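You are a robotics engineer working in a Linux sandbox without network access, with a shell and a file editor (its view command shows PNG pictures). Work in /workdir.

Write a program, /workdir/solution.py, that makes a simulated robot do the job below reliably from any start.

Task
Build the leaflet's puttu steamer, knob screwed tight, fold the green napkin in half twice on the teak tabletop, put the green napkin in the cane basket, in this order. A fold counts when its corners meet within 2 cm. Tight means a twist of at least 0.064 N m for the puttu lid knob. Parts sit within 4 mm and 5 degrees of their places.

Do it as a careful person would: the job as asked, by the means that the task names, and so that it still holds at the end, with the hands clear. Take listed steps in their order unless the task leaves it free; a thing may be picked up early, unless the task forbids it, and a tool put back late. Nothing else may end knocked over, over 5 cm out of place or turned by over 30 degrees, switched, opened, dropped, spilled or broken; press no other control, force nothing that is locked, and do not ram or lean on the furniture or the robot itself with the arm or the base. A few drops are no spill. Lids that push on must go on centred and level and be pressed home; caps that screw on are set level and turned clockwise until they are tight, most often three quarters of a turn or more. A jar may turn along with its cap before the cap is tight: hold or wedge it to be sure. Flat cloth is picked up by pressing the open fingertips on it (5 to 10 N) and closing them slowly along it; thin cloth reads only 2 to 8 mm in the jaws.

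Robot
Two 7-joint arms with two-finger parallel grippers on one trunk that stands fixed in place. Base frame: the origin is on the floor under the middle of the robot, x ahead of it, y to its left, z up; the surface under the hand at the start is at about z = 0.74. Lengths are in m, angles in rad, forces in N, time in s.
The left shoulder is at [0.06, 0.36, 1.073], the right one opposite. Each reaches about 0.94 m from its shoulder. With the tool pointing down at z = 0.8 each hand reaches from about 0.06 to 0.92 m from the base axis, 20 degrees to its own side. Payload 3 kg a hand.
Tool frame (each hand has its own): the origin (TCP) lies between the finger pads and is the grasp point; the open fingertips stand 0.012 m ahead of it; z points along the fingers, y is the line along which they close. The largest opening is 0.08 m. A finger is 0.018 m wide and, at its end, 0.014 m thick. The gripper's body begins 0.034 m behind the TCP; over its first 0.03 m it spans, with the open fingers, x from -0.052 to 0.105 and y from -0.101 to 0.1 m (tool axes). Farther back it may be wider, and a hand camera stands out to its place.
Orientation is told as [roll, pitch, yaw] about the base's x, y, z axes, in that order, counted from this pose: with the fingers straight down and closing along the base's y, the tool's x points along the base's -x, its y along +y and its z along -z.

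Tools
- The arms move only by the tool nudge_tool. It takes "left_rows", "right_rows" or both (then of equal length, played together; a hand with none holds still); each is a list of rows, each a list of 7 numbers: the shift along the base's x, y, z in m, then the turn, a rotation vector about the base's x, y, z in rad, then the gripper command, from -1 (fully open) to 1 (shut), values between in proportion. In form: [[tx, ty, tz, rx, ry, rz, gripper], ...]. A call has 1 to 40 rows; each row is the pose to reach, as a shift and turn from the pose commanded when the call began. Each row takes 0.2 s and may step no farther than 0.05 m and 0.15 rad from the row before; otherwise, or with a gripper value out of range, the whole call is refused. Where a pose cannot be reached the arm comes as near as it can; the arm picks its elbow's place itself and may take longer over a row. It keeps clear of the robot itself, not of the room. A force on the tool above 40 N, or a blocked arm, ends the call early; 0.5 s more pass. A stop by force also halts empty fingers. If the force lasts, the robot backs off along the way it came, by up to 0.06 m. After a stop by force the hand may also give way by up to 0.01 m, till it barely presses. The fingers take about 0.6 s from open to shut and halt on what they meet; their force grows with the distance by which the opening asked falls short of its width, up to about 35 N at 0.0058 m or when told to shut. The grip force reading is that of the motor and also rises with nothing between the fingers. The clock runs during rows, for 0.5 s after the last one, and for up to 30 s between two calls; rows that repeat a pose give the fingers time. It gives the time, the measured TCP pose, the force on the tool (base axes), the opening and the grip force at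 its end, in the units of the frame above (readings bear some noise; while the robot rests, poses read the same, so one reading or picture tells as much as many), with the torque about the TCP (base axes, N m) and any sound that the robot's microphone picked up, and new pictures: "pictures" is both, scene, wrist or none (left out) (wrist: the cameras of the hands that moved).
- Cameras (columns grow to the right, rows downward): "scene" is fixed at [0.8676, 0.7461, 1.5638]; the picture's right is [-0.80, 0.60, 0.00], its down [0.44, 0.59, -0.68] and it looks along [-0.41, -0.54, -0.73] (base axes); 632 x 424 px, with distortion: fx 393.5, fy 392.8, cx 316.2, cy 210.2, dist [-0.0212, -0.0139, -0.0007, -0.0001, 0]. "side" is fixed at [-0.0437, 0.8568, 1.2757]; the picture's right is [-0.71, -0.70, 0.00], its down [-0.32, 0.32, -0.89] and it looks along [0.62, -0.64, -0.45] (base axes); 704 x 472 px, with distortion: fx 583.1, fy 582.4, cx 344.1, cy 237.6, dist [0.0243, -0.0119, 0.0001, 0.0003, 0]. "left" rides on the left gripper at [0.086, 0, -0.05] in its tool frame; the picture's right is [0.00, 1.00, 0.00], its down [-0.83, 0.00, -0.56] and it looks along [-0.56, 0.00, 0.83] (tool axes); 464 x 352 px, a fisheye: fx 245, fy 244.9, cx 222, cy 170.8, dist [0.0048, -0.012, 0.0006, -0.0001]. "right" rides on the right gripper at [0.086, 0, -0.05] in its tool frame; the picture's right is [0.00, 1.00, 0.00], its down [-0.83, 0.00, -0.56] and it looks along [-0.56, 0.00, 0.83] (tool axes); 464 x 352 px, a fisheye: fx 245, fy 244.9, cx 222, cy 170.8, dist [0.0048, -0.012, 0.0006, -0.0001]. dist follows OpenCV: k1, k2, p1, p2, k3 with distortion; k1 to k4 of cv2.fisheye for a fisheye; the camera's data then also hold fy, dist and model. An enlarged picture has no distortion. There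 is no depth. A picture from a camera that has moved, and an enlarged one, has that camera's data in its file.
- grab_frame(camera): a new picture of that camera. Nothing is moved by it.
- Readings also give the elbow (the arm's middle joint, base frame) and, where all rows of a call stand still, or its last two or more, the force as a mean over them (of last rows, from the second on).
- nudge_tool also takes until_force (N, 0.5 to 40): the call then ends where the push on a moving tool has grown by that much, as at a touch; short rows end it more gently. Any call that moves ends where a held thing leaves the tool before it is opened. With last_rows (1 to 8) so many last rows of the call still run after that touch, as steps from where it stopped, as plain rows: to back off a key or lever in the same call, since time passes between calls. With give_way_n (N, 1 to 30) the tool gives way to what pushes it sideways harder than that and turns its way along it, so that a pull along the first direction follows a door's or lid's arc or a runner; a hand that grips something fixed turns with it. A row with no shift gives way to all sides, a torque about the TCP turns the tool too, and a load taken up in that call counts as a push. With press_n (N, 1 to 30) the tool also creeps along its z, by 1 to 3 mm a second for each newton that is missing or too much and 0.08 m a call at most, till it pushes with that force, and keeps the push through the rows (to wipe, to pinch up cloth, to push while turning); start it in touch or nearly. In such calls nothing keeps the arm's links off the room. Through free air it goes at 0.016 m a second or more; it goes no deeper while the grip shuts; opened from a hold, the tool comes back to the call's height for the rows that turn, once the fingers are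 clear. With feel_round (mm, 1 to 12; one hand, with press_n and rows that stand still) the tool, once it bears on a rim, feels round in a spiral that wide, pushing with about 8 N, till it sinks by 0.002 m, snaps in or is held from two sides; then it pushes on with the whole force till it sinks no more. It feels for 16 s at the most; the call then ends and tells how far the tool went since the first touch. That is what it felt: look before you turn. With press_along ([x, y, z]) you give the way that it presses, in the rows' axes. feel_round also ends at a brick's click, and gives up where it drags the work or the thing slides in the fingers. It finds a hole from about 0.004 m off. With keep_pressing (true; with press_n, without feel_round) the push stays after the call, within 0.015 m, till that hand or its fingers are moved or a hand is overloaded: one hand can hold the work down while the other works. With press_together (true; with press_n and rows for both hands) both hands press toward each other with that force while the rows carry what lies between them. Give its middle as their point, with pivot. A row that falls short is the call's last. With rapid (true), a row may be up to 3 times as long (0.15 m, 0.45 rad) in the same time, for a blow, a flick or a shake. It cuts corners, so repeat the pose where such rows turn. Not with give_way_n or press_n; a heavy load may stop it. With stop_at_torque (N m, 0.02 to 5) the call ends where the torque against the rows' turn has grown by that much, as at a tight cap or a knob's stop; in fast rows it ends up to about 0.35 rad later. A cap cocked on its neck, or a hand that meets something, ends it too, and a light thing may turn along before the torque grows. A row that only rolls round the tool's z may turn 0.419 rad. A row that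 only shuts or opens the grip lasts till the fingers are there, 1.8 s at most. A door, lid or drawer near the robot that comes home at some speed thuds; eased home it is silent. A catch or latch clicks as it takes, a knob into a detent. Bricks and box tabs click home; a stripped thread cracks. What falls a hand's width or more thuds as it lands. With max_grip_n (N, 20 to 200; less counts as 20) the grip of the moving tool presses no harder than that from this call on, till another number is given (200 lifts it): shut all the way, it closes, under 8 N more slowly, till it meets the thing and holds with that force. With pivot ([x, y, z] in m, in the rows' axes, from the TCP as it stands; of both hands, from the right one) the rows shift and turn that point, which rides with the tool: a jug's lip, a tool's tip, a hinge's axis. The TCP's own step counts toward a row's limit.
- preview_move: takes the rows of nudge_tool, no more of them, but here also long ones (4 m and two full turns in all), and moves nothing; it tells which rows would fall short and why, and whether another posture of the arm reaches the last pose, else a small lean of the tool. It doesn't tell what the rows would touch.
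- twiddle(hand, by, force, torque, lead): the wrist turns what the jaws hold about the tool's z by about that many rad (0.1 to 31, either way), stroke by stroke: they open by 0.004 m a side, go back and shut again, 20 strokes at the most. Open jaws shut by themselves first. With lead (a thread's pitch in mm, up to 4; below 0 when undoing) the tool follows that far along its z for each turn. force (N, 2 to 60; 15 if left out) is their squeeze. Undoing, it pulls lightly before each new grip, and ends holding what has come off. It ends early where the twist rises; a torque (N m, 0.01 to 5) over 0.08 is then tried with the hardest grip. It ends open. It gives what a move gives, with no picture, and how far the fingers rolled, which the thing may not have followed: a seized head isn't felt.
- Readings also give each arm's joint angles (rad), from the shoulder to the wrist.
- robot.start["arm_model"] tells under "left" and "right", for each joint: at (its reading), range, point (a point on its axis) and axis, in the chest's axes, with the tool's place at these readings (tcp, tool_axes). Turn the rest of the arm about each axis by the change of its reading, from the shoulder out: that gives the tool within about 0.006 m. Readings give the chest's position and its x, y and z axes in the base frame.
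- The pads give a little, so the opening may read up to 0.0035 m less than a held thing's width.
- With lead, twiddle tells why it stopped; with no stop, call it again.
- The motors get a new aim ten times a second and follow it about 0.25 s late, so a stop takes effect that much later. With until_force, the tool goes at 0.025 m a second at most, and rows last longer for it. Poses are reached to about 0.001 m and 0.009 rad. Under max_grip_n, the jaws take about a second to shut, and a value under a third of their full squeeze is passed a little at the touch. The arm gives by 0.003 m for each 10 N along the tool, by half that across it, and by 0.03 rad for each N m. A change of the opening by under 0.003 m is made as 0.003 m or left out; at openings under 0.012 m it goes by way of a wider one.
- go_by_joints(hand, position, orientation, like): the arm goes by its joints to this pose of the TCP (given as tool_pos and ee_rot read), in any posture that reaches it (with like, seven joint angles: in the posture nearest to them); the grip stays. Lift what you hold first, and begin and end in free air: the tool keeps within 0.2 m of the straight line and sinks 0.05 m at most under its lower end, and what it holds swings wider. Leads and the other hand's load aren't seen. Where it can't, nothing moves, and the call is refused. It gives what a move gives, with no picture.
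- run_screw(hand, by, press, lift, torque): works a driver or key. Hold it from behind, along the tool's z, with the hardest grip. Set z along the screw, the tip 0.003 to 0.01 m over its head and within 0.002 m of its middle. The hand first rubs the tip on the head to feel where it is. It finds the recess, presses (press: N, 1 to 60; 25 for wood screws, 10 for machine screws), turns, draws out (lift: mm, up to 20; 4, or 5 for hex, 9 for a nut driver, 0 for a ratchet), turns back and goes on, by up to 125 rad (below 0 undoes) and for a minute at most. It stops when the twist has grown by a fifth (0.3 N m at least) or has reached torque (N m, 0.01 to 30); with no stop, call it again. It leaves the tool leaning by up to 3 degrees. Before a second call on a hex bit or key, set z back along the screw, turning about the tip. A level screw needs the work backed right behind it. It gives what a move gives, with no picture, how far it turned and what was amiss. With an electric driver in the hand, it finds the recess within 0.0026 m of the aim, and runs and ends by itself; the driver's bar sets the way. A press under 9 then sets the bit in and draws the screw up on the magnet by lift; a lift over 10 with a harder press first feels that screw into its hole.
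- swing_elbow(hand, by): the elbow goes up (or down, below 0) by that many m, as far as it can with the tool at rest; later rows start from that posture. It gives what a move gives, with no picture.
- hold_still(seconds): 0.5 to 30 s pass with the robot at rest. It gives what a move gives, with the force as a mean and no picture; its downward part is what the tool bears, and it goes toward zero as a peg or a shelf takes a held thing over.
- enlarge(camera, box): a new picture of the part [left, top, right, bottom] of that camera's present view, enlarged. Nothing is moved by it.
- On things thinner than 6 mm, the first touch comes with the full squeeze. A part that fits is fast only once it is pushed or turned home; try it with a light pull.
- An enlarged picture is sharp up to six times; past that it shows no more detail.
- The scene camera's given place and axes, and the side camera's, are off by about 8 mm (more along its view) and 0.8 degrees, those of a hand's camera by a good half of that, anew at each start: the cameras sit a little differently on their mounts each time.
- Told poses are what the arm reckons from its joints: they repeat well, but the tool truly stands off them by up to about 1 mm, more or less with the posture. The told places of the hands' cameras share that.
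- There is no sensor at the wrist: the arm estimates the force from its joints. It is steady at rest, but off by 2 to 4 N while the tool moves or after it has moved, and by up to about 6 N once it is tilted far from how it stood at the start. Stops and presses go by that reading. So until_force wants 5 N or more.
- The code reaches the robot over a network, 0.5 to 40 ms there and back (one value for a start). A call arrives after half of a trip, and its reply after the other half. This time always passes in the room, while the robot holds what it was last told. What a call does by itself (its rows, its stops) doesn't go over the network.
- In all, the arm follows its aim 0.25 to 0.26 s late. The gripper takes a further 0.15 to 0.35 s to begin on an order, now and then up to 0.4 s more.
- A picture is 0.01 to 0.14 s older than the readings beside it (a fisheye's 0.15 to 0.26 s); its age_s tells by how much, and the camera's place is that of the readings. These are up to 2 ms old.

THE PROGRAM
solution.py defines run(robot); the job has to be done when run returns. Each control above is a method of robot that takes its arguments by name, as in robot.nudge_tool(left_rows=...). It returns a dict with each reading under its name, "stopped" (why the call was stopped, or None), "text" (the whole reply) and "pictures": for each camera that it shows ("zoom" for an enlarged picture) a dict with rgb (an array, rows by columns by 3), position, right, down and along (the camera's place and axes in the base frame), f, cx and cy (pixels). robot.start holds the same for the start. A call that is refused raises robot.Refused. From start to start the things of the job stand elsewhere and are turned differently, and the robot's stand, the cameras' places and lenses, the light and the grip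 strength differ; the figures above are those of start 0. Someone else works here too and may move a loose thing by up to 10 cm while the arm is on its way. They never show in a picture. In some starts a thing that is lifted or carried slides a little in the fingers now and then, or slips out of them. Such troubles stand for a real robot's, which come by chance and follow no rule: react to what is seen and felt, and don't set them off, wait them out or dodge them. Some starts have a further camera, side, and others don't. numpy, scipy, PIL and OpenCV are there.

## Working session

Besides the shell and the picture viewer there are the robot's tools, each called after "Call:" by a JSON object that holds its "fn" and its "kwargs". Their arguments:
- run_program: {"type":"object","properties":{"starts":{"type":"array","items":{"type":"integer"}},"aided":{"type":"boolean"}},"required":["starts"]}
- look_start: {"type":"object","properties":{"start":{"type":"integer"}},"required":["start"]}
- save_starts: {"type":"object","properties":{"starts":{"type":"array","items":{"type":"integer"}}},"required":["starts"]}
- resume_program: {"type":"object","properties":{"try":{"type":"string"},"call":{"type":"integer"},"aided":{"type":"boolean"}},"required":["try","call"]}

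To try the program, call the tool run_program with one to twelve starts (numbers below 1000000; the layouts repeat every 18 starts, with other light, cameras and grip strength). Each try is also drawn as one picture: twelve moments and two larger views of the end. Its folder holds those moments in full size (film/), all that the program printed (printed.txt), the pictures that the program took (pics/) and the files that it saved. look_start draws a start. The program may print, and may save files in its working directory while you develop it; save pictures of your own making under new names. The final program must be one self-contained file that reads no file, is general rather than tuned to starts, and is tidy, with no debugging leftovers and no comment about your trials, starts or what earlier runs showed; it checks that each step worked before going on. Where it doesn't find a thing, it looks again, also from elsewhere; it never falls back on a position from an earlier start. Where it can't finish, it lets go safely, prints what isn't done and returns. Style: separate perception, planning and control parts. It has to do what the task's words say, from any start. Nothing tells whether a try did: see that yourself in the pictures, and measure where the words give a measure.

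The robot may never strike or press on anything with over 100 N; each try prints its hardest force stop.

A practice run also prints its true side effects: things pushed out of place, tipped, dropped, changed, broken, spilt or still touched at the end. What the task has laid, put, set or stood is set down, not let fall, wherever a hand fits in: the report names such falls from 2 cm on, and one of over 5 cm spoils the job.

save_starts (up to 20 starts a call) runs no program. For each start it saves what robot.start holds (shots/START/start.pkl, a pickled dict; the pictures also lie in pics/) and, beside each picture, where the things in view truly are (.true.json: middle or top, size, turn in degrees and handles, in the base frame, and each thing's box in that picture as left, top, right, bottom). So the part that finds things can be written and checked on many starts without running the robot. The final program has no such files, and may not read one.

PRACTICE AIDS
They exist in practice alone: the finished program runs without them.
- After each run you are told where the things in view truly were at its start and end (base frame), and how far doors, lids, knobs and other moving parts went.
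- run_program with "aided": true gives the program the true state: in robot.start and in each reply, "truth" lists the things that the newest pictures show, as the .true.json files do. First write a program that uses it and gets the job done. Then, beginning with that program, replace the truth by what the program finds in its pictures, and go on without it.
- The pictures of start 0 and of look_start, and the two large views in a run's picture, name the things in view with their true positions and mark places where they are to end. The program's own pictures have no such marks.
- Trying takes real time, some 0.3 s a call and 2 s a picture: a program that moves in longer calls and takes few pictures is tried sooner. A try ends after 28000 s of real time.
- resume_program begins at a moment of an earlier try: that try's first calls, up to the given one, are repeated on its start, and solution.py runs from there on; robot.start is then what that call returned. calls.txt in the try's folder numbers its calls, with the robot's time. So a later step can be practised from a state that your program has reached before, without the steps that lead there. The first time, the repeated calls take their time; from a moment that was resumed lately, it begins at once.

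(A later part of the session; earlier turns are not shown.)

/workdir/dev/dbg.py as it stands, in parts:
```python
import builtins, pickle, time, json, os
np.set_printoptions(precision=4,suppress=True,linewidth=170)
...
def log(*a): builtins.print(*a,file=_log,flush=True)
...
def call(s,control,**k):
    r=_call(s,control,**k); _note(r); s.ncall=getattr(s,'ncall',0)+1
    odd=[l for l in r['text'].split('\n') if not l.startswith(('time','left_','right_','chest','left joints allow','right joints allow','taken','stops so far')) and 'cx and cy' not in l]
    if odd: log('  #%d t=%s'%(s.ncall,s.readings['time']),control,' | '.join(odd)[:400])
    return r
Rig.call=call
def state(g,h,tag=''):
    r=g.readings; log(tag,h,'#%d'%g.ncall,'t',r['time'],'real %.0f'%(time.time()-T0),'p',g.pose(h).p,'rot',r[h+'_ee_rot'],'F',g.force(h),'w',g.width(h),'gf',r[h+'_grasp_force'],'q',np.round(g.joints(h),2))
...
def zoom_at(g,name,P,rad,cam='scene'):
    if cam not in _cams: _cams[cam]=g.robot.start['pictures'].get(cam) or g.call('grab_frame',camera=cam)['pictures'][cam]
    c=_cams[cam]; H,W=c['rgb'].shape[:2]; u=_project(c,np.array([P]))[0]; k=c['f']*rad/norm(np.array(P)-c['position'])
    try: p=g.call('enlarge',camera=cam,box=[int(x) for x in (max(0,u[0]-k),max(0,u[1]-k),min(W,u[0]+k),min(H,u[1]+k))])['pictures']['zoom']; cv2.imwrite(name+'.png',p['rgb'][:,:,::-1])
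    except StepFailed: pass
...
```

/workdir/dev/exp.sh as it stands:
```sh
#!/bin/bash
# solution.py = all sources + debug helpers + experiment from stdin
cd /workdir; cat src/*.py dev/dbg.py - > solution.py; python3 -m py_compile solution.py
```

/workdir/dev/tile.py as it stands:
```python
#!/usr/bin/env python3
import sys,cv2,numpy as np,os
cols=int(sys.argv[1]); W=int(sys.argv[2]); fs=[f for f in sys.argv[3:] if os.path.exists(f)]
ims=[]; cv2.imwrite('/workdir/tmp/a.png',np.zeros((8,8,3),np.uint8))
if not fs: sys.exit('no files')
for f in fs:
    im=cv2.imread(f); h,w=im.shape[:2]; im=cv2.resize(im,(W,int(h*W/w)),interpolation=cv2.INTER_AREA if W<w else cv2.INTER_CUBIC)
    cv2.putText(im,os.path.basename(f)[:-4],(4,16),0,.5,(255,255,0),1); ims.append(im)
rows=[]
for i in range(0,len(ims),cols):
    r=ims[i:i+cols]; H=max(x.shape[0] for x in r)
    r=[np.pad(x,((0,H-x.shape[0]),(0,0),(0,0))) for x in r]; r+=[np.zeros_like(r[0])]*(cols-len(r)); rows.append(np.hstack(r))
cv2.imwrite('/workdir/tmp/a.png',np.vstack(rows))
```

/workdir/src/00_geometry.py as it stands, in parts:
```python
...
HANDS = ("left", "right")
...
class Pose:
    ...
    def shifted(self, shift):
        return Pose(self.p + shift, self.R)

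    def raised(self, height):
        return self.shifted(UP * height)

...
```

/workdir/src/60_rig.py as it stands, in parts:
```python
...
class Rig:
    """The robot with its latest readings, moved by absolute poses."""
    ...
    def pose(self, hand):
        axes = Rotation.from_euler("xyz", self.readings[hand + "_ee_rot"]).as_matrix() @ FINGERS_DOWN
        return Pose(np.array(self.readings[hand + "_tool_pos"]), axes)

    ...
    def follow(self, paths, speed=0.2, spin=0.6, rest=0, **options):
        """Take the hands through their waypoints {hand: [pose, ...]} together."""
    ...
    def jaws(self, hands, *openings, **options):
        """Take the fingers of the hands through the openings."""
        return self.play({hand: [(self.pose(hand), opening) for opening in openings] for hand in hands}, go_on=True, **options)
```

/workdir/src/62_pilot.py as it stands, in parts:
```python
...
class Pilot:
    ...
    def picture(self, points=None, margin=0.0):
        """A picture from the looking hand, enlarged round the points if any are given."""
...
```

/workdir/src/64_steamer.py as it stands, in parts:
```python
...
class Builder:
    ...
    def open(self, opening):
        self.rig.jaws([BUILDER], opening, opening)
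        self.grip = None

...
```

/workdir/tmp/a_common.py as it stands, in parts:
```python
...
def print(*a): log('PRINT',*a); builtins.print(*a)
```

```bash
cd /workdir && cat src/24_room.py src/22_fit.py
```

```text
# ---------------------------------------------------------------------------
# Perception: the table and what stands on it
# ---------------------------------------------------------------------------

@dataclass
class Room:
    """The table's front edge (x), its ends (y), and where the things on it are. Walls rise at its back and its right end."""
    front: float = 0.24
    ends: tuple = (-0.56, 1.0)
    board: Pose = None
    basket: Pose = None
    leaflet: Pose = None
    napkin: np.ndarray = field(default_factory=lambda: np.empty((0, 3)))
    parts: dict = field(default_factory=dict)

    def on_board(self, points, margin=0.0):
        return np.zeros(points.shape[:-1], bool) if self.board is None else BOARD.covers(self.board.inverse() @ points, margin)

    def in_basket(self, points, margin=0.0):
        return np.zeros(points.shape[:-1], bool) if self.basket is None else BASKET.covers(self.basket.inverse() @ points, margin)

    def floor(self, points):
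        """The height of what a thing would stand on."""
        return TABLE + BOARD.size[2] * self.on_board(points) + BASKET_FLOOR * self.in_basket(points)

    def rise(self, point):
        return point[2] - self.floor(point)

    def to_walls(self, points):
        """The distance to the nearest of the walls and the shelf."""
        x, y, z = np.moveaxis(points, -1, 0)
        return np.min([self.front + TABLE_DEPTH - x, y - self.ends[0], np.maximum(self.front + SHELF_SETBACK - x, SHELF_UNDERSIDE - z)], axis=0)

    def obstacles(self, without=()):
        """Points on everything that stands up from the table."""
        clouds = [pose @ part.surface for part, pose in self.parts.items() if part not in without] + [np.empty((0, 3))]
        if self.basket is not None:
            clouds.append(self.basket @ subdivided(BASKET.corners, 0.006)[0])
        if self.leaflet is not None:
            x, y = (grid.ravel() for grid in np.meshgrid(np.linspace(0, 1, 45), np.linspace(-0.5, 0.5, 36)))
            clouds.append(self.leaflet @ np.c_[LEAFLET_DEPTH * x, LEAFLET_WIDTH * y, LEAFLET_HEIGHT * (1 - np.abs(2 * x - 1))])
        return np.concatenate(clouds)

    def is_open_table(self, points, margin=0.0):
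        """Whether the points lie over the table and before the leaflet."""
        inside = (points[..., 0] > self.front + margin) & (points[..., 1] > self.ends[0] + margin) & (points[..., 1] < self.ends[1] - margin)
        if self.leaflet is None:
            return inside
        local = self.leaflet.inverse() @ points
        return inside & ((local[..., 0] < -margin) | (np.abs(local[..., 1]) > LEAFLET_WIDTH / 2 + margin))


def colour_cast(view):
    """How far the camera shows the teak, which fills most of the picture, off its true colour."""
    colours = view.raw_colours[(view.hidden == 0) & (view.raw_colours[..., WARMTH] > LEAST_WARMTH)]
    return (np.median(colours, axis=0) - TEAK) * (0, 1, 1)


def whole_table(view, height=TABLE):
    return Plan(view, (0.1, -1.0), (1.1, 1.1), height, 0.002)


def find_slab(slab, view, least, most):
    """The pose of the board or the basket: the patch of warm colour with a yellowness between least and most."""
    plan = whole_table(view, TABLE + slab.size[2])
    yellowness = cv2.GaussianBlur(plan.yellowness, (0, 0), 1.5)
    mask = plan.seen & (plan.warmth > LEAST_WARMTH) & (least < yellowness) & (yellowness < most)
    mask = largest_patch(plan.morph(plan.morph(mask, cv2.MORPH_OPEN, 0.014), cv2.MORPH_CLOSE, 0.02))
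    if mask.sum() * plan.step ** 2 < 0.35 * slab.size[0] * slab.size[1]:
        raise StepFailed(f"the {slab.name} is not in sight")
    pose = bounding_rectangle(plan.outline(mask))[0]
    return fit({slab: Pose(at_height(pose.p, TABLE), pose.R)}, [view], (0.03, 0.02, 0.012, 0.008, 0.005))[slab]


def find_board(view):
    return find_slab(BOARD, view, 0.34, 2.0)


def find_basket(view):
    return find_slab(BASKET, view, 0.09, 0.34)


def find_leaflet(plan, front, ends):
    """The middle of the leaflet's front foot, with x toward its back."""
    x, y = plan.grid[..., 0], plan.grid[..., 1]
    pale = plan.seen & (plan.warmth < LEAST_WARMTH) & (plan.yellowness < 0.2)
    pale &= (x > front + 0.3) & (x < front + 0.7) & (y > ends[0]) & (y < ends[1] - 0.02)
    mask = largest_patch(plan.morph(pale, cv2.MORPH_OPEN, 0.03))
    if mask.sum() * plan.step ** 2 < 0.012:
        return None
    hull = cv2.convexHull((1000 * plan.outline(mask)[:, :2]).astype(np.float32))
    corners = np.pad(cv2.approxPolyDP(hull, 8, True)[:, 0] / 1000, ((0, 0), (0, 1)), constant_values=TABLE)
    feet = [(a, b) for a, b in zip(corners, np.roll(corners, 1, axis=0)) if unit(b - a)[1] > 0.9]
    if not feet:
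        return None
    first, last = max(feet, key=lambda foot: norm(foot[1] - foot[0]))
    foot = Pose(first, turn(UP * (heading(last - first) - np.pi / 2)))
    local = foot.inverse() @ plan.grid[plan.morph(pale, cv2.MORPH_OPEN, 0.006) & plan.morph(mask, cv2.MORPH_DILATE, 0.06)]
    ends = local[local[:, 0] < 0.012, 1]
    inner_end = ends.min() + LEAFLET_WIDTH / 2 if abs(first[1]) < abs(last[1]) else ends.max() - LEAFLET_WIDTH / 2
    return Pose(foot @ vec(0, inner_end, 0), foot.R)


def find_room(view):
    plan = whole_table(view)
    top = largest_patch(plan.morph(plan.seen & (plan.warmth > 0.8 * LEAST_WARMTH), cv2.MORPH_OPEN, 0.01))
    if top.mean() < 0.1:
        raise StepFailed("the table is not in sight")
    columns = top.sum(axis=0) * plan.step > 0.1
    front = plan.low[0] + plan.step * np.percentile(top.argmax(axis=0)[columns], 30)
    ends = tuple(plan.grid[0, columns, 1][[0, -1]])
    return Room(front, ends, find_board(view), find_basket(view), find_leaflet(plan, front, ends))


# ---------------------------------------------------------------------------
# Perception: finding the steamer's parts
# ---------------------------------------------------------------------------

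GOOD_MATCH, LEAST_MATCH = 0.5, 0.33


def greyness(view):
    return np.clip((LEAST_WARMTH + 0.1 - view.colours[..., WARMTH]) / 0.2, 0, 1) * (view.colours[..., YELLOWNESS] < 0.25)


class Shades:
    """Tells how grey, as against the warm wood and board, places look in some views."""

    def __init__(self, views, room, others):
        self.views, self.greys, self.others = views, [greyness(view) for view in views], others
        x, y = np.meshgrid(np.arange(room.front, room.front + 0.65, 0.004), np.arange(*room.ends, 0.004))
        spots = np.c_[x.ravel(), y.ravel(), np.zeros(x.size)]
        spots = spots[room.is_open_table(spots)]
        self.spots = spots + np.outer(room.floor(spots), UP)
        self.grey_spots = functools.cache(self.grey_spots)

    def mean(self, pixels):
        """The mean greyness of rows of pixels, given for each view, and the number of views that see them."""
        seen = np.array([view.sees(at) for view, at in zip(self.views, pixels)])
        values = np.array([sample(grey, at) for grey, at in zip(self.greys, pixels)])
        return (values * seen).sum(axis=(0, 2)) / (seen.sum(axis=(0, 2)) + 0.1), seen.mean(axis=2).sum(axis=0)

    def of(self, points):
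        return self.mean([view.project(points) for view in self.views])

    def around(self, points, radius):
        """The mean greyness of circles round the points that face the cameras."""
        circle = ring(radius, 0, 16)[:, :2]
        return self.mean([view.project(points)[:, None] + view.pixels_per_metre(points)[:, None, None] * circle for view in self.views])[0]

    def grey_spots(self, rise):
        """The places, so far over the floor and outside the other parts, that look grey."""
        centres = self.spots + UP * rise
        grey, seen = self.of(centres[:, None])
        centres = centres[(grey > 0.45) & (seen > len(self.views) / 2)]
        for part, at in self.others:
            centres = centres[~part.contains(at.inverse() @ centres, 0.008)]
        return centres


def tipped(tilt, count):
    return [turn(toward(angle) * tilt) for angle in np.arange(count) * 2 * np.pi / count]


def likely_poses(part, shades, turns, count, base=0.0):
    """The poses with these turns, resting so far over the floor, at which the part's main rim best parts grey from warm colour."""
    radius, height = part.body.rims[0]
    found = []
    for R in turns:
        centres = shades.grey_spots(round(base + (R @ (UP * height))[2] - (part.body.surface @ R.T)[:, 2].min(), 3))
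        inner, outer = (shades.of(centres[:, None] + ring(r, 0, 16) @ R.T)[0] for r in (radius - 0.004, radius + 0.005))
        found += [(inner[i] - 0.7 * outer[i], centres[i], R) for i in np.argsort(0.7 * outer - inner)[:200]]
    chosen = []
    for _, centre, R in sorted(found, key=lambda entry: -entry[0]):
        if all(norm(centre - pose @ (UP * height)) > radius / 2 or angle_between(R[:, 2], pose.axis) > 0.6 for pose in chosen):
            chosen.append(Pose(centre - R @ (UP * height), R))
        if len(chosen) == count:
            break
    return chosen


def likely_knobs(shades):
    """The knob, turned all ways, at the one small grey blob that stands free."""
    centres = shades.grey_spots(0.011)
    marks = shades.around(centres, 0.004) / 2 + shades.around(centres, 0.009) / 2 - shades.around(centres, 0.019)
    for part, at in shades.others:
        marks -= np.mean([part.hides(at.inverse() @ centres, at.inverse() @ view.told.p) for view in shades.views], axis=0)
    if not len(marks) or marks.max() < 0.5:
        return []
    centre = centres[(marks > marks.max() - 0.1) & (norm(centres - centres[np.argmax(marks)]) < 0.012)].mean(axis=0)
    return [Pose(centre - R @ (UP * KNOB.height / 2), R) for R in [np.eye(3), *tipped(0.6, 6), *tipped(np.pi / 2, 12)[:6]]]


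def with_handle(part, pose, views):
    """The pose turned about the part's axis to where its dark handle is."""
    if part.handle is None:
        return pose
    poses = [pose @ Pose(np.zeros(3), turn(UP * angle)) for angle in np.arange(120) * np.pi / 60]
    rods = np.array([at @ HANDLE_FRAME @ np.outer(np.linspace(0.052, 0.088, 8), UP) for at in poses])
    darkness = []
    for view in views:
        pixels = view.project(rods)
        colours = sample(view.colours, pixels)
        shade = colours[..., BRIGHTNESS] + 2 * colours[..., WARMTH].clip(0, LEAST_WARMTH + 0.2)
        darkness.append((np.median(shade) - shade) * view.sees(pixels))
    return poses[np.argmax(np.mean(darkness, axis=(0, 2)))]


def refine(part, pose, views, others=()):
    """The pose that fits the pictures best near the given one, and how well it fits."""
    bare = replace(part, handle=None)
    pose = fit({bare: pose}, views, ROUGH[2 * (part is KNOB):], others=others)[bare]
    pose = fit({part: with_handle(part, pose, views)}, views, FINE, others=others)[part]
    return pose, agreement(part, pose, views, others)


def guesses(part, shades, room):
    """Groups of poses that the part may have, the likelier groups first."""
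    if part is KNOB:
        yield likely_knobs(shades)
        return
    if part in room.parts:
        known = room.parts[part]
        yield [known]
        if room.rise(known.p) > 0.05:
            yield likely_poses(part, shades, [np.eye(3)], 3, room.rise(known.p))
    yield likely_poses(part, shades, [np.eye(3)], 3)
    yield likely_poses(part, shades, [turn(vec(np.pi, 0, 0)), *tipped(part.side_tilt, 16)], 9)


def find_part(part, views, room):
    """The part's pose, or None where the views do not show it."""
    others = [(known, pose) for known, pose in room.parts.items() if known is not part]
    best, best_match = None, LEAST_MATCH * (part is not KNOB)
    for group in guesses(part, Shades(views, room, others), room):
        for guess in group:
            pose, match = refine(part, guess, views, others)
            lowest, expected = ((at @ part.surface)[:, 2].min() for at in (pose, guess))
            if match > best_match and lowest > TABLE - 0.008 and abs(lowest - expected) < 0.018:
                best, best_match = pose, match
        if best_match > GOOD_MATCH:
            break
    return best


def right_way_up(knob, views):
    """The knob's pose with the hole in its foot; None where no view faces either of its ends."""
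    ends = (knob, knob @ Pose(UP * KNOB.height, turn(vec(np.pi, 0, 0))))
    facing = np.array([[unit(end.p - view.told.p) @ end.axis for view in views] for end in ends])
    if facing.max() < 0.6:
        return None
    shown = np.argmax(facing.max(axis=1))
    middles = np.array(list(itertools.product(*[np.linspace(-0.002, 0.002, 5)] * 2, [0])))
    darkest = []
    for view in itertools.compress(views, facing[shown] >= 0.6):
        hole, face = (sample(view.colours[..., BRIGHTNESS], view.project(ends[shown] @ (middles[:, None] + ring(r, 0, 16)))) for r in (0.0015, 0.005))
        darkest.append((np.percentile(face, 30, axis=1) - hole.mean(axis=1)).max())
    return ends[shown if np.mean(darkest) > 0.12 else 1 - shown]


# ---------------------------------------------------------------------------
# Perception: fitting models to edges
# ---------------------------------------------------------------------------

FREE = vec(0.02, 0.02, 0.02, 0.5, 0.5, 0.5)
FLAT = vec(0.02, 0.02, 1e-5, 1e-5, 1e-5, 0.2)
MOUNT_SPREAD = vec(0.003, 0.003, 0.007, 0.006, 0.006, 0.008)
EDGE_NOISE = 0.002
ROUGH, FINE = (0.008, 0.006, 0.004, 0.003, 0.002, 0.0015), (0.003, 0.002, 0.0012, 0.0008)


class Edges:
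    """The edges that a picture shows near the contour of a model."""

    def __init__(self, model, pose, view, reach, others=()):
        eye = view.camera().p
        points, tangents = model.contour(pose.inverse() @ eye)
        places = pose @ points
        pixels = view.project(places)
        along = view.project(pose @ (points + 0.001 * tangents)) - pixels
        scale = view.pixels_per_metre(places)
        shown = view.sees(pixels) & (norm(along) > 0.0003 * scale)
        for part, at in others:
            shown &= ~part.hides(at.inverse() @ places, at.inverse() @ eye)
        self.view, self.points, self.scale = view, points[shown], scale[shown]
        self.normals = unit(along[shown])[:, ::-1] * (1, -1)
        span = max(2.0, reach * np.median(self.scale)) if shown.any() else 2.0
        offsets = np.arange(-np.ceil(2 * span) - 3, np.ceil(2 * span) + 4) / 2
        across = pixels[shown, None] + offsets[:, None] * self.normals[:, None]
        beside = 1.5 * unit(along[shown])[:, None]
        profile = sum(sample(view.raw_colours, across + k * beside) for k in (-1, 0, 1)) / 3
        contrast = model.contrast(profile[:, 4:] - profile[:, :-4])
        offsets = offsets[2:-2]
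        peak = np.pad((contrast[:, 1:-1] >= contrast[:, :-2]) & (contrast[:, 1:-1] > contrast[:, 2:]), ((0, 0), (1, 1)))
        best = np.argmax(peak * np.sqrt(contrast) * np.exp(-0.5 * (offsets / span) ** 2), axis=1).clip(1, len(offsets) - 2)
        before, top, after = (contrast[np.arange(len(best)), best + k] for k in (-1, 0, 1))
        self.offsets = offsets[best] + 0.25 * np.clip((after - before) / np.maximum(2 * top - before - after, 1e-6), -1, 1)
        self.strengths = peak.any(axis=1) * np.clip((top - 0.03) / 0.12, 0, 1)
        self.found = pixels[shown] + self.offsets[:, None] * self.normals

    def misses(self, pose, error=None):
        """How far the contour lies off the edges, in metres."""
        return ((self.view.project(pose @ self.points, error) - self.found) * self.normals).sum(axis=1) / self.scale

    @property
    def agreement(self):
        tolerance = np.maximum(0.8, 0.0005 * self.scale)
        return self.strengths * np.exp(-0.5 * (self.offsets / tolerance) ** 2)


def fit(poses, views, reaches, spread=None, others=(), mount=None):
    """Move the models {model: pose} onto the edges in the views; with a mount, find the camera's place as well."""
    start, error = dict(poses), None if mount is None else mount.error
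    spreads = np.concatenate([spread if spread is not None else FLAT if isinstance(model, Slab) else FREE for model in poses])
    spreads = spreads if mount is None else np.r_[spreads, MOUNT_SPREAD]
    change = np.zeros(len(spreads))

    def moved(values):
        return {model: pose.nudged(values[6 * i:6 * i + 6]) for i, (model, pose) in enumerate(start.items())}

    for reach in reaches:
        poses = moved(change)
        hiding = [*others, *((model, pose) for model, pose in poses.items() if isinstance(model, Part))]
        found = [(model, Edges(model, pose, view, reach, [h for h in hiding if h[0] is not model]))
                 for model, pose in poses.items() for view in views]

        def misses(values):
            placed = moved(values)
            return np.concatenate([edges.misses(placed[model], None if mount is None else error + values[-6:]) for model, edges in found])

        miss = misses(change)
        slopes = np.array([misses(change + 1e-5 * step) - miss for step in np.eye(len(change))]).T / 1e-5
        strengths, step = np.concatenate([edges.strengths for _, edges in found]), np.zeros(len(change))
        for _ in range(4):
            weights = strengths / (1 + ((miss + slopes @ step) / (0.25 * reach)) ** 2) / EDGE_NOISE ** 2
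            step = -np.linalg.solve(slopes.T * weights @ slopes + np.diag(spreads ** -2.0), slopes.T * weights @ miss + change / spreads ** 2)
        change += step
        if mount is not None:
            mount.error = error + change[-6:]
    return moved(change)


def agreement(model, pose, views, others=()):
    """The share of the model's contour that the pictures bear out."""
    marks = np.concatenate([Edges(model, pose, view, 0.001, others).agreement for view in views])
    return marks.sum() / (len(marks) + 8)
```

```bash
cd /workdir && python3 - <<'E'
s=open('dev/dbg.py').read()
s=s.replace("""    return r
Rig.call=call""","""    R=s.readings; hs=[h for h in HANDS if h+'_rows' in k or k.get('hand')==h] or ['left']
    builtins.print('#%d t=%s %s'%(s.ncall,R['time'],control),sys._getframe(1).f_code.co_name,'<'.join(f.name for f in traceback.extract_stack()[-7:-2][::-1]),{a:(len(b) if a.endswith('rows') else b) for a,b in k.items() if a not in('like','position','orientation','box')},*['%s p %s r %s w %s gf %s F %s'%(h[0],R[h+'_tool_pos'],R[h+'_ee_rot'],R[h+'_grip_width'],R[h+'_grasp_force'],R[h+'_wrist_force']) for h in hs],r['stopped'] or '',file=_trace,flush=True)
    return r
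Rig.call=call""").replace("import builtins, pickle, time, json, os","import builtins, pickle, time, json, os, sys, traceback\n_trace=open('trace.txt','w')")
open('dev/dbg.py','w').write(s)
E
cat > tmp/e_t1.py <<'E'
@guarded
def run(P):
    g=P.rig
    state(g,'left')
    for o in (.03,.04,.05,.08,.08):
        g.jaws(['left'],o); state(g,'left',str(o))
    zoom_at(g,'z',g.pose('left').p,.1)
E
cat tmp/e_t1.py | dev/exp.sh
```

```text
(no output)
```

Call:
{"fn": "resume_program", "kwargs": {"try": "039_start5", "call": 26, "aided": true}}

```text
start 5: the program ran to its end; ended at 70 s after 7 calls; force stops 0; side effects: puttu pot is still touched; picture: runs/040_start5/film.png
truly, at the start (base frame, m): puttu pot middle [0.574, 0.43, 0.799], turned 26.0 degrees; steam nozzle middle [0.416, 0.428, 0.772], turned 41.0 degrees; sieve disc middle [0.715, 0.513, 0.764], turned -10.0 degrees; puttu cup lid middle [0.68, 0.638, 0.77], turned -54.0 degrees; puttu cup middle [0.506, 0.624, 0.781], turned 25.0 degrees; puttu lid knob middle [0.445, 0.526, 0.759], turned 91.0 degrees; green napkin middle [0.624, 0.117, 0.765], its own corners [[0.627, 0.113, 0.741], [0.631, 0.212, 0.741], [0.575, 0.182, 0.768], [0.641, -0.019, 0.797]], 18% lying open; teak tabletop top [0.785, 0.153, 0.74], turned -90.0 degrees; cane basket top [0.651, -0.132, 0.745], turned -107.0 degrees; cane basket middle [0.651, -0.132, 0.757], turned -107.0 degrees; yellow prep board middle [0.58, 0.518, 0.745], turned -89.0 degrees
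truly, at the end (base frame, m): puttu pot middle [0.575, 0.43, 0.799], turned 25.0 degrees; steam nozzle middle [0.416, 0.428, 0.772], turned 41.0 degrees; sieve disc middle [0.715, 0.513, 0.764], turned -10.0 degrees; puttu cup lid middle [0.68, 0.638, 0.77], turned -54.0 degrees; puttu cup middle [0.506, 0.624, 0.781], turned 25.0 degrees; puttu lid knob middle [0.445, 0.526, 0.759], turned 91.0 degrees; green napkin middle [0.624, 0.117, 0.765], its own corners [[0.627, 0.113, 0.741], [0.631, 0.212, 0.741], [0.575, 0.182, 0.768], [0.641, -0.019, 0.797]], 18% lying open; teak tabletop top [0.785, 0.153, 0.74], turned -90.0 degrees; cane basket top [0.651, -0.132, 0.745], turned -107.0 degrees; yellow prep board middle [0.58, 0.518, 0.745], turned -89.0 degrees; puttu steamer leaflet middle [0.901, 0.592, 0.873], turned -95.0 degrees
```

```bash
cd /workdir && cat runs/040_start5/trace.txt; cat runs/040_start5/log.txt
```

```text
#1 t=52.6 nudge_tool play jaws<run<run<<module><_run_code {'left_rows': 1} l p [0.576, 0.4317, 0.8324] r [0.0, -0.023, 0.785] w 0.0196 gf 0.1 F [0.3, 0.3, 4.0] 
#2 t=58.1 nudge_tool play jaws<run<run<<module><_run_code {'left_rows': 1} l p [0.576, 0.4318, 0.8325] r [0.0, -0.023, 0.787] w 0.0198 gf 0.2 F [0.3, 0.3, 4.0] 
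#3 t=63.6 nudge_tool play jaws<run<run<<module><_run_code {'left_rows': 1} l p [0.576, 0.4318, 0.8326] r [0.0, -0.023, 0.787] w 0.0198 gf 0.0 F [0.4, 0.4, 4.0] 
#4 t=69.1 nudge_tool play jaws<run<run<<module><_run_code {'left_rows': 1} l p [0.576, 0.4319, 0.8328] r [0.002, -0.021, 0.784] w 0.02 gf 0.0 F [-0.2, 1.9, 2.9] 
#5 t=69.8 nudge_tool play jaws<run<run<<module><_run_code {'left_rows': 1} l p [0.5761, 0.4319, 0.8329] r [0.002, -0.021, 0.784] w 0.0202 gf 0.0 F [-0.2, 1.9, 3.0] 
#6 t=69.8 grab_frame zoom_at run<run<<module><_run_code<_run_module_as_main {'camera': 'scene'} l p [0.5761, 0.4319, 0.8329] r [0.002, -0.021, 0.784] w 0.0202 gf 0.0 F [-0.2, 1.9, 3.0] 
#7 t=69.8 enlarge zoom_at run<run<<module><_run_code<_run_module_as_main {'camera': 'scene'} l p [0.5761, 0.4319, 0.8329] r [0.002, -0.021, 0.784] w 0.0202 gf 0.0 F [-0.2, 1.9, 3.0] 
 left #0 t 47.0 real 47 p [0.576  0.4317 0.8323] rot [0.0, -0.023, 0.785] F [0.4 0.2 3.7] w 0.0196 gf 0.1 q [-0.11  0.34 -0.03  2.34 -0.01  0.45  0.66]
0.03 left #1 t 52.6 real 56 p [0.576  0.4317 0.8324] rot [0.0, -0.023, 0.785] F [0.3 0.3 4. ] w 0.0196 gf 0.1 q [-0.1   0.34 -0.03  2.34 -0.01  0.45  0.66]
0.04 left #2 t 58.1 real 65 p [0.576  0.4318 0.8325] rot [0.0, -0.023, 0.787] F [0.3 0.3 4. ] w 0.0198 gf 0.2 q [-0.1   0.34 -0.03  2.34 -0.01  0.45  0.66]
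0.05 left #3 t 63.6 real 74 p [0.576  0.4318 0.8326] rot [0.0, -0.023, 0.787] F [0.4 0.4 4. ] w 0.0198 gf 0.0 q [-0.1   0.34 -0.03  2.34 -0.01  0.45  0.66]
0.08 left #4 t 69.1 real 80 p [0.576  0.4319 0.8328] rot [0.002, -0.021, 0.784] F [-0.2  1.9  2.9] w 0.02 gf 0.0 q [-0.1   0.34 -0.03  2.34 -0.01  0.45  0.66]
0.08 left #5 t 69.8 real 82 p [0.5761 0.4319 0.8329] rot [0.002, -0.021, 0.784] F [-0.2  1.9  3. ] w 0.0202 gf 0.0 q [-0.1   0.34 -0.03  2.34 -0.01  0.45  0.66]
end t 69.8 real 84
```

```bash
cd /workdir && ls runs/040_start5 runs/040_start5/pics; python3 dev/tile.py 2 600 runs/040_start5/z.png runs/040_start5/film/*11* 2>/dev/null || ls runs/040_start5/film
```

```text
runs/040_start5:
calls.txt
film
film.png
log.txt
pics
printed.txt
solution.py
trace.txt
z.png

runs/040_start5/pics:
043_scene.json
043_scene.png
044_zoom.json
044_zoom.png
```

View /workdir/runs/040_start5/z.png

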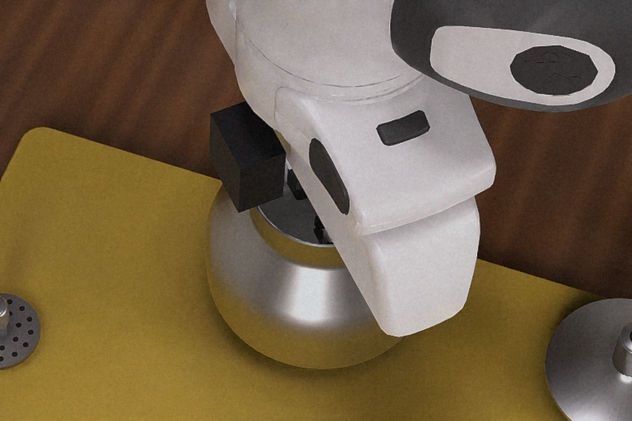

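```bash
cd /workdir && cat > tmp/e_t1.py <<'E'
@guarded
def run(P):
    g=P.rig; L='left'
    state(g,'left')
    p=g.pose(L)
    for o in (.012,.03,.012,.01,.04,.0,.02):
        r=g.jaws([L],o,o); log(r['text'])
        g.follow({L:[p.raised(.01),p]},speed=.022,until_force=6)
E
cat tmp/e_t1.py | dev/exp.sh
```

```text
(no output)
```

Call:
{"fn": "resume_program", "kwargs": {"try": "039_start5", "call": 23, "aided": true}}

```text
start 5: the program ran to its end; ended at 54 s after 14 calls; force stops 0; side effects: none; picture: runs/041_start5/film.png
truly, at the start (base frame, m): puttu pot middle [0.574, 0.43, 0.799], turned 26.0 degrees; steam nozzle middle [0.416, 0.428, 0.772], turned 41.0 degrees; sieve disc middle [0.715, 0.513, 0.764], turned -10.0 degrees; puttu cup lid middle [0.68, 0.638, 0.77], turned -54.0 degrees; puttu cup middle [0.506, 0.624, 0.781], turned 25.0 degrees; puttu lid knob middle [0.445, 0.526, 0.759], turned 91.0 degrees; green napkin middle [0.624, 0.117, 0.765], its own corners [[0.627, 0.113, 0.741], [0.631, 0.212, 0.741], [0.575, 0.182, 0.768], [0.641, -0.019, 0.797]], 18% lying open; teak tabletop top [0.785, 0.153, 0.74], turned -90.0 degrees; cane basket top [0.651, -0.132, 0.745], turned -107.0 degrees; cane basket middle [0.651, -0.132, 0.757], turned -107.0 degrees; yellow prep board middle [0.58, 0.518, 0.745], turned -89.0 degrees
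truly, at the end (base frame, m): puttu pot middle [0.574, 0.43, 0.799], turned 26.0 degrees; steam nozzle middle [0.416, 0.428, 0.772], turned 41.0 degrees; sieve disc middle [0.715, 0.513, 0.764], turned -10.0 degrees; puttu cup lid middle [0.68, 0.638, 0.77], turned -54.0 degrees; puttu cup middle [0.506, 0.624, 0.781], turned 25.0 degrees; puttu lid knob middle [0.445, 0.526, 0.759], turned 91.0 degrees; green napkin middle [0.624, 0.117, 0.765], its own corners [[0.627, 0.113, 0.741], [0.631, 0.212, 0.741], [0.575, 0.182, 0.768], [0.641, -0.019, 0.797]], 18% lying open; teak tabletop top [0.785, 0.153, 0.74], turned -90.0 degrees; cane basket top [0.651, -0.132, 0.745], turned -107.0 degrees; yellow prep board middle [0.58, 0.518, 0.745], turned -89.0 degrees; puttu steamer leaflet middle [0.901, 0.592, 0.873], turned -95.0 degrees
```

```bash
cd /workdir && cat runs/041_start5/trace.txt | cut -c1-260; head -22 runs/041_start5/log.txt | cut -c1-300
```

```text
#1 t=34.2 nudge_tool play jaws<run<run<<module><_run_code {'left_rows': 2} l p [0.5747, 0.4313, 0.8913] r [0.0, -0.021, 0.784] w 0.012 gf 0.1 F [1.5, 0.6, 0.8] 
#2 t=35.9 nudge_tool play follow<run<run<<module><_run_code {'left_rows': 6, 'until_force': 6} l p [0.5749, 0.4313, 0.8911] r [0.0, -0.021, 0.784] w 0.012 gf 0.1 F [-0.7, 1.0, 0.9] 
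#3 t=37.2 nudge_tool play jaws<run<run<<module><_run_code {'left_rows': 2} l p [0.5749, 0.4313, 0.8911] r [-0.004, -0.03, 0.784] w 0.03 gf 0.0 F [0.7, 0.3, 1.1] 
#4 t=39.0 nudge_tool play follow<run<run<<module><_run_code {'left_rows': 6, 'until_force': 6} l p [0.5751, 0.4313, 0.8916] r [0.0, -0.021, 0.784] w 0.03 gf 0.0 F [0.4, -0.7, 1.5] 
#5 t=40.3 nudge_tool play jaws<run<run<<module><_run_code {'left_rows': 2} l p [0.5752, 0.4314, 0.8915] r [0.004, -0.012, 0.783] w 0.012 gf 0.1 F [-0.5, 1.2, -0.4] 
#6 t=42.0 nudge_tool play follow<run<run<<module><_run_code {'left_rows': 6, 'until_force': 6} l p [0.5743, 0.4311, 0.8913] r [0.0, -0.021, 0.792] w 0.012 gf 0.0 F [0.7, 0.3, -0.5] 
#7 t=43.4 nudge_tool play jaws<run<run<<module><_run_code {'left_rows': 2} l p [0.574, 0.4313, 0.8911] r [-0.004, -0.028, 0.792] w 0.01 gf 0.0 F [-0.4, 1.4, 0.0] 
#8 t=45.2 nudge_tool play follow<run<run<<module><_run_code {'left_rows': 6, 'until_force': 6} l p [0.5754, 0.4316, 0.8916] r [0.0, -0.019, 0.784] w 0.01 gf 0.0 F [0.1, -0.6, 0.5] 
#9 t=46.5 nudge_tool play jaws<run<run<<module><_run_code {'left_rows': 2} l p [0.5754, 0.4316, 0.8916] r [0.0, -0.019, 0.784] w 0.04 gf 0.1 F [0.1, -0.6, 0.4] 
#10 t=48.2 nudge_tool play follow<run<run<<module><_run_code {'left_rows': 6, 'until_force': 6} l p [0.5742, 0.4313, 0.8909] r [0.0, -0.019, 0.784] w 0.04 gf 0.0 F [1.5, 0.1, 0.7] 
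#11 t=49.5 nudge_tool play jaws<run<run<<module><_run_code {'left_rows': 2} l p [0.5743, 0.4313, 0.8908] r [0.0, -0.019, 0.784] w 0.0 gf 33.0 F [1.4, 0.0, 0.7] 
#12 t=51.2 nudge_tool play follow<run<run<<module><_run_code {'left_rows': 6, 'until_force': 6} l p [0.5747, 0.4315, 0.8915] r [0.0, -0.019, 0.784] w 0.0 gf 32.7 F [0.5, -1.0, 0.0] 
#13 t=52.6 nudge_tool play jaws<run<run<<module><_run_code {'left_rows': 2} l p [0.5747, 0.4314, 0.8915] r [0.0, -0.019, 0.784] w 0.02 gf 0.1 F [0.5, -1.0, -0.1] 
#14 t=54.3 nudge_tool play follow<run<run<<module><_run_code {'left_rows': 6, 'until_force': 6} l p [0.5748, 0.4315, 0.8917] r [0.0, -0.019, 0.784] w 0.02 gf 0.2 F [2.0, -0.1, -0.6] 
 left #0 t 33.3 real 27 p [0.5747 0.4313 0.8913] rot [0.0, -0.021, 0.784] F [1.5 0.6 0.8] w 0.012 gf 0.1 q [-0.11  0.2  -0.03  2.34 -0.01  0.58  0.66]
time: 34.2
left_tool_pos: [0.5747, 0.4313, 0.8913]
left_ee_rot: [0.0, -0.021, 0.784]
left_wrist_force: [1.5, 0.6, 0.8]
left_mean force: [1.51, 0.58, 0.8]
left_wrist_torque: [-0.1, 0.29, -0.08]
left_grip_width: 0.012
left_grasp_force: 0.1
left_joint angles: [-0.106, 0.197, -0.03, 2.342, -0.012, 0.585, 0.66]
left_elbow: [0.202, 0.3782, 1.367]
right_tool_pos: [0.3797, -0.4443, 1.0498]
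right_ee_rot: [-0.002, -0.002, 0.002]
right_wrist_force: [-1.3, 1.3, 1.4]
right_mean force: [-1.22, 1.41, 1.31]
right_wrist_torque: [-0.1, -0.18, -0.12]
right_grip_width: 0.08
right_grasp_force: 0.0
right_joint angles: [-0.138, -0.681, -0.115, 2.754, -0.084, 1.065, -0.19]
right_elbow: [-0.0751, -0.3509, 1.3701]
left joints allow a turn about the tool's z of: [5.061, -1.396]
chest position: [0.0, 0.0001, 1.0729]
```

```bash
cd /workdir && cat > tmp/e_t1.py <<'E'
@guarded
def run(P):
    g=P.rig; L='left'
    state(g,'left')
    p=g.pose(L)
    g.jaws([L],.012,.012)
    for d in (.02,.03,.04,.045,.05,.055,.06):
        r=g.follow({L:[p.shifted(d*p.axis)]},speed=.022,until_force=6)
    for o in (.03,.08):
        r=g.jaws([L],o,o); log(r['text'])
    P.picture()
E
cat tmp/e_t1.py | dev/exp.sh
```

```text
(no output)
```

Call:
{"fn": "resume_program", "kwargs": {"try": "039_start5", "call": 23, "aided": true}}

```text
start 5: the program ran to its end; ended at 53 s after 11 calls; force stops 0; side effects: puttu pot is still touched; picture: runs/042_start5/film.png
truly, at the start (base frame, m): puttu pot middle [0.574, 0.43, 0.799], turned 26.0 degrees; steam nozzle middle [0.416, 0.428, 0.772], turned 41.0 degrees; sieve disc middle [0.715, 0.513, 0.764], turned -10.0 degrees; puttu cup lid middle [0.68, 0.638, 0.77], turned -54.0 degrees; puttu cup middle [0.506, 0.624, 0.781], turned 25.0 degrees; puttu lid knob middle [0.445, 0.526, 0.759], turned 91.0 degrees; green napkin middle [0.624, 0.117, 0.765], its own corners [[0.627, 0.113, 0.741], [0.631, 0.212, 0.741], [0.575, 0.182, 0.768], [0.641, -0.019, 0.797]], 18% lying open; teak tabletop top [0.785, 0.153, 0.74], turned -90.0 degrees; cane basket top [0.651, -0.132, 0.745], turned -107.0 degrees; cane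 basket middle [0.651, -0.132, 0.757], turned -107.0 degrees; yellow prep board middle [0.58, 0.518, 0.745], turned -89.0 degrees
truly, at the end (base frame, m): puttu pot middle [0.575, 0.43, 0.799], turned 25.0 degrees; steam nozzle middle [0.416, 0.428, 0.772], turned 41.0 degrees; sieve disc middle [0.715, 0.513, 0.764], turned -10.0 degrees; puttu cup lid middle [0.68, 0.638, 0.77], turned -54.0 degrees; puttu cup middle [0.506, 0.624, 0.781], turned 25.0 degrees; puttu lid knob middle [0.445, 0.526, 0.759], turned 91.0 degrees; green napkin middle [0.624, 0.117, 0.765], its own corners [[0.627, 0.113, 0.741], [0.631, 0.212, 0.741], [0.575, 0.182, 0.768], [0.641, -0.019, 0.797]], 18% lying open; teak tabletop top [0.785, 0.153, 0.74], turned -90.0 degrees; cane basket top [0.651, -0.132, 0.745], turned -107.0 degrees; yellow prep board middle [0.58, 0.518, 0.745], turned -89.0 degrees; puttu steamer leaflet middle [0.901, 0.592, 0.873], turned -95.0 degrees
```

```bash
cd /workdir && cat runs/042_start5/trace.txt | cut -c1-260; grep -v "^left_\|^right_\|^chest" runs/042_start5/log.txt | cut -c1-300
```

```text
#1 t=34.2 nudge_tool play jaws<run<run<<module><_run_code {'left_rows': 2} l p [0.5747, 0.4313, 0.8913] r [0.0, -0.021, 0.784] w 0.012 gf 0.1 F [1.5, 0.6, 0.8] 
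#2 t=35.7 nudge_tool play follow<run<run<<module><_run_code {'left_rows': 5, 'until_force': 6} l p [0.5755, 0.4317, 0.871] r [0.0, -0.021, 0.784] w 0.012 gf 0.0 F [-0.4, 0.1, 0.6] 
#3 t=36.8 nudge_tool play follow<run<run<<module><_run_code {'left_rows': 3, 'until_force': 6} l p [0.5754, 0.4316, 0.8614] r [0.0, -0.021, 0.784] w 0.012 gf 0.0 F [2.2, -0.6, -0.4] 
#4 t=38.1 nudge_tool play follow<run<run<<module><_run_code {'left_rows': 3, 'until_force': 6} l p [0.5751, 0.4322, 0.8514] r [0.0, -0.021, 0.784] w 0.012 gf 0.0 F [0.5, 0.2, 0.6] 
#5 t=39.0 nudge_tool play follow<run<run<<module><_run_code {'left_rows': 2, 'until_force': 6} l p [0.5753, 0.4323, 0.8463] r [0.0, -0.021, 0.784] w 0.012 gf 0.1 F [-0.2, 0.1, 1.7] 
#6 t=40.0 nudge_tool play follow<run<run<<module><_run_code {'left_rows': 2, 'until_force': 6} l p [0.5753, 0.4319, 0.8412] r [0.0, -0.021, 0.784] w 0.012 gf 0.1 F [0.6, 0.6, -0.1] 
#7 t=40.9 nudge_tool play follow<run<run<<module><_run_code {'left_rows': 2, 'until_force': 6} l p [0.5752, 0.432, 0.8366] r [0.0, -0.021, 0.784] w 0.012 gf 0.1 F [-0.2, -1.0, 1.1] 
#8 t=41.8 nudge_tool play follow<run<run<<module><_run_code {'left_rows': 2, 'until_force': 6} l p [0.5761, 0.4322, 0.8314] r [0.0, -0.021, 0.784] w 0.012 gf 0.1 F [0.1, 0.1, -0.3] 
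#9 t=47.5 nudge_tool play jaws<run<run<<module><_run_code {'left_rows': 2} l p [0.5761, 0.4325, 0.8323] r [-0.002, -0.023, 0.784] w 0.0196 gf 0.0 F [-1.0, 0.2, 2.6] 
#10 t=53.2 nudge_tool play jaws<run<run<<module><_run_code {'left_rows': 2} l p [0.5761, 0.4325, 0.8324] r [-0.002, -0.023, 0.786] w 0.0196 gf 0.0 F [-0.8, 0.0, 2.6] 
#11 t=53.2 grab_frame picture run<run<<module><_run_code<_run_module_as_main {'camera': 'left'} l p [0.5761, 0.4325, 0.8324] r [-0.002, -0.023, 0.786] w 0.0196 gf 0.0 F [-0.8, 0.0, 2.6] 
 left #0 t 33.3 real 1 p [0.5747 0.4313 0.8913] rot [0.0, -0.021, 0.784] F [1.5 0.6 0.8] w 0.012 gf 0.1 q [-0.11  0.2  -0.03  2.34 -0.01  0.58  0.66]
time: 47.5
left joints allow a turn about the tool's z of: [5.061, -2.094]
time: 53.2
left joints allow a turn about the tool's z of: [5.061, -2.094]
end t 53.2 real 33
```

```bash
cd /workdir && grep -ln "082" runs/0{1,2}*/solution.py | head; grep -n "\.082" runs/028_start9/solution.py | head -3 | cut -c1-200; ls runs | head -60 | tr '\n' ' '; for r in 011 012 013 014 015; do grep -h "pot" runs/${r}_*/log.txt runs/${r}_*/printed.txt 2>/dev/null | head -4 | cut -c1-250; done; sed -n 20,30p runs/034_start3/calls.txt
```

```text
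runs/028_start0/solution.py
runs/028_start1/solution.py
runs/028_start13/solution.py
runs/028_start16/solution.py
runs/028_start2/solution.py
runs/028_start3/solution.py
runs/028_start4/solution.py
runs/028_start9/solution.py
runs/029_start9/solution.py
1674:    ys=ALL_ROUND; a=[Pose(pot.p+UP*.082,pointing_down(y)) for y in ys]; b=[Pose(site+UP*.082,pointing_down(y)) for y in ys]
002_start7 003_start4 004_start4 005_start3 005_start4 005_start9 006_start0 006_start12 006_start15 006_start16 006_start17 006_start4 006_start6 006_start9 007_start5 008_start12 008_start16 008_start17 008_start4 008_start9 009_start12 009_start16 009_start4 009_start9 010_start4 011_start4 012_start0 012_start11 012_start16 012_start5 012_start6 012_start9 013_start0 013_start5 013_start6 013_start9 014_start0 015_start0 016_start4 017_start4 018_start4 019_start4 020_start4 021_start4 022_start0 022_start16 022_start3 022_start4 022_start6 022_start9 023_start16 024_start16 025_start16 026_start16 027_start19 027_start20 027_start21 027_start22 027_start23 027_start26   on pot foot [0.541 0.308 0.75 ] yaw -25.0 tilt 0 {}
    held=pick(g,NOZZLE,axial(.040),.04); G=over(g,NOZZLE,held,pot+UP*.098,.04,[NOZZLE])
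    held=pick(g,NOZZLE,axial(.040),.04); G=over(g,NOZZLE,held,pot+UP*.098,.04,[NOZZLE])
    held=pick(g,NOZZLE,axial(.040),.04); G=over(g,NOZZLE,held,pot+UP*.098,.04,[NOZZLE])
  on pot foot [0.541 0.308 0.75 ] yaw -25.0 tilt 0 {}
  on pot foot [0.541 0.308 0.75 ] yaw -25.0 tilt 0 {}
  on pot foot [0.542 0.308 0.75 ] yaw -25.0 tilt 0 {}
  tw pot foot [0.542 0.308 0.75 ] yaw -25.0 tilt 0 {}
20 53.2 s nudge_tool
21 54.7 s nudge_tool
22 55.8 s nudge_tool
23 57.4 s nudge_tool
24 58.5 s nudge_tool
25 60.3 s nudge_tool
26 62.9 s go_by_joints
27 63.9 s hold_still
28 64.0 s enlarge
29 69.0 s go_by_joints
30 73.0 s go_by_joints
```

```bash
cd /workdir && sed -n 12,26p runs/034_start3/calls.txt; sed -n 12,26p runs/028_start9/calls.txt; grep -n "POT" runs/012_start0/solution.py runs/013_start0/solution.py | grep -i "pick\|axial\|jaws" | cut -c1-220 | head; grep -h "cup\b.*w \|inside" runs/013_start0/log.txt | head -5 | cut -c1-220
```

```text
12 21.6 s go_by_joints
13 22.6 s hold_still
14 22.6 s enlarge
15 24.8 s nudge_tool
16 26.4 s go_by_joints
17 27.8 s nudge_tool
18 49.0 s nudge_tool
19 50.5 s nudge_tool
20 53.2 s nudge_tool
21 54.7 s nudge_tool
22 55.8 s nudge_tool
23 57.4 s nudge_tool
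24 58.5 s nudge_tool
25 60.3 s nudge_tool
26 62.9 s go_by_joints
12 19.5 s hold_still
13 19.5 s enlarge
14 21.7 s nudge_tool
15 23.3 s go_by_joints
16 24.6 s nudge_tool
17 55.7 s nudge_tool
18 57.2 s nudge_tool
19 60.1 s nudge_tool
20 61.4 s nudge_tool
21 62.5 s nudge_tool
22 64.6 s nudge_tool
23 65.7 s nudge_tool
24 67.2 s nudge_tool
25 70.5 s go_by_joints
26 71.5 s hold_still
runs/012_start0/solution.py:538:    g.follow({L:[G.raised(-.02)]},until_force=6); state(g,L,'nozzle down'); g.jaws({L:.04}); g.move(L,g.pose(L).raised(.1)); look(g,'n_on',pot+UP*.12,.06); tlog('on',POT,NOZZLE)
runs/012_start0/solution.py:553:    g.jaws({L:w}); g.move(L,g.pose(L).raised(.1)); look(g,'c_on',top_+UP*.01,.08); tlog('on',POT,NOZZLE,CUP)
runs/013_start0/solution.py:543:    g.follow({L:[G.raised(-.02)]},until_force=6); state(g,L,'nozzle down'); g.jaws({L:.04}); g.move(L,g.pose(L).raised(.1)); look(g,'n_on',pot+UP*.12,.06); tlog('on',POT,NOZZLE)
runs/013_start0/solution.py:558:    g.jaws({L:w}); g.move(L,g.pose(L).raised(.1)); look(g,'c_on',top_+UP*.01,.08); tlog('on',POT,NOZZLE,CUP)
grasp cup left #25 t 33.8 real 58 p [0.4248 0.5262 0.8001] rot [-0.005, 0.002, -2.107] F [1.2 0.5 1. ] T [0.06, 0.2, 0.16] w 0.0136 gf 35.3 q [-0.403  0.216 -0.023  2.705 -0.002  0.222 -2.529]
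  held cup foot [0.392  0.4722 0.97  ] yaw 58.0 tilt 0 {}
  over cup foot [0.5408 0.3078 0.895 ] yaw 30.0 tilt 0 {}
cup touch left #32 t 40.4 real 73 p [0.596  0.3389 0.9182] rot [-0.005, 0.0, -2.62] F [-0.5 -1.2 -0.6] T [0.17, -0.05, 0.24] w 0.0136 gf 35.1 q [ 0.037  0.188  0.003  2.26  -0.009  0.696 -2.573]
  touch cup foot [0.5418 0.3078 0.869 ] yaw 30.0 tilt 1 {}
```

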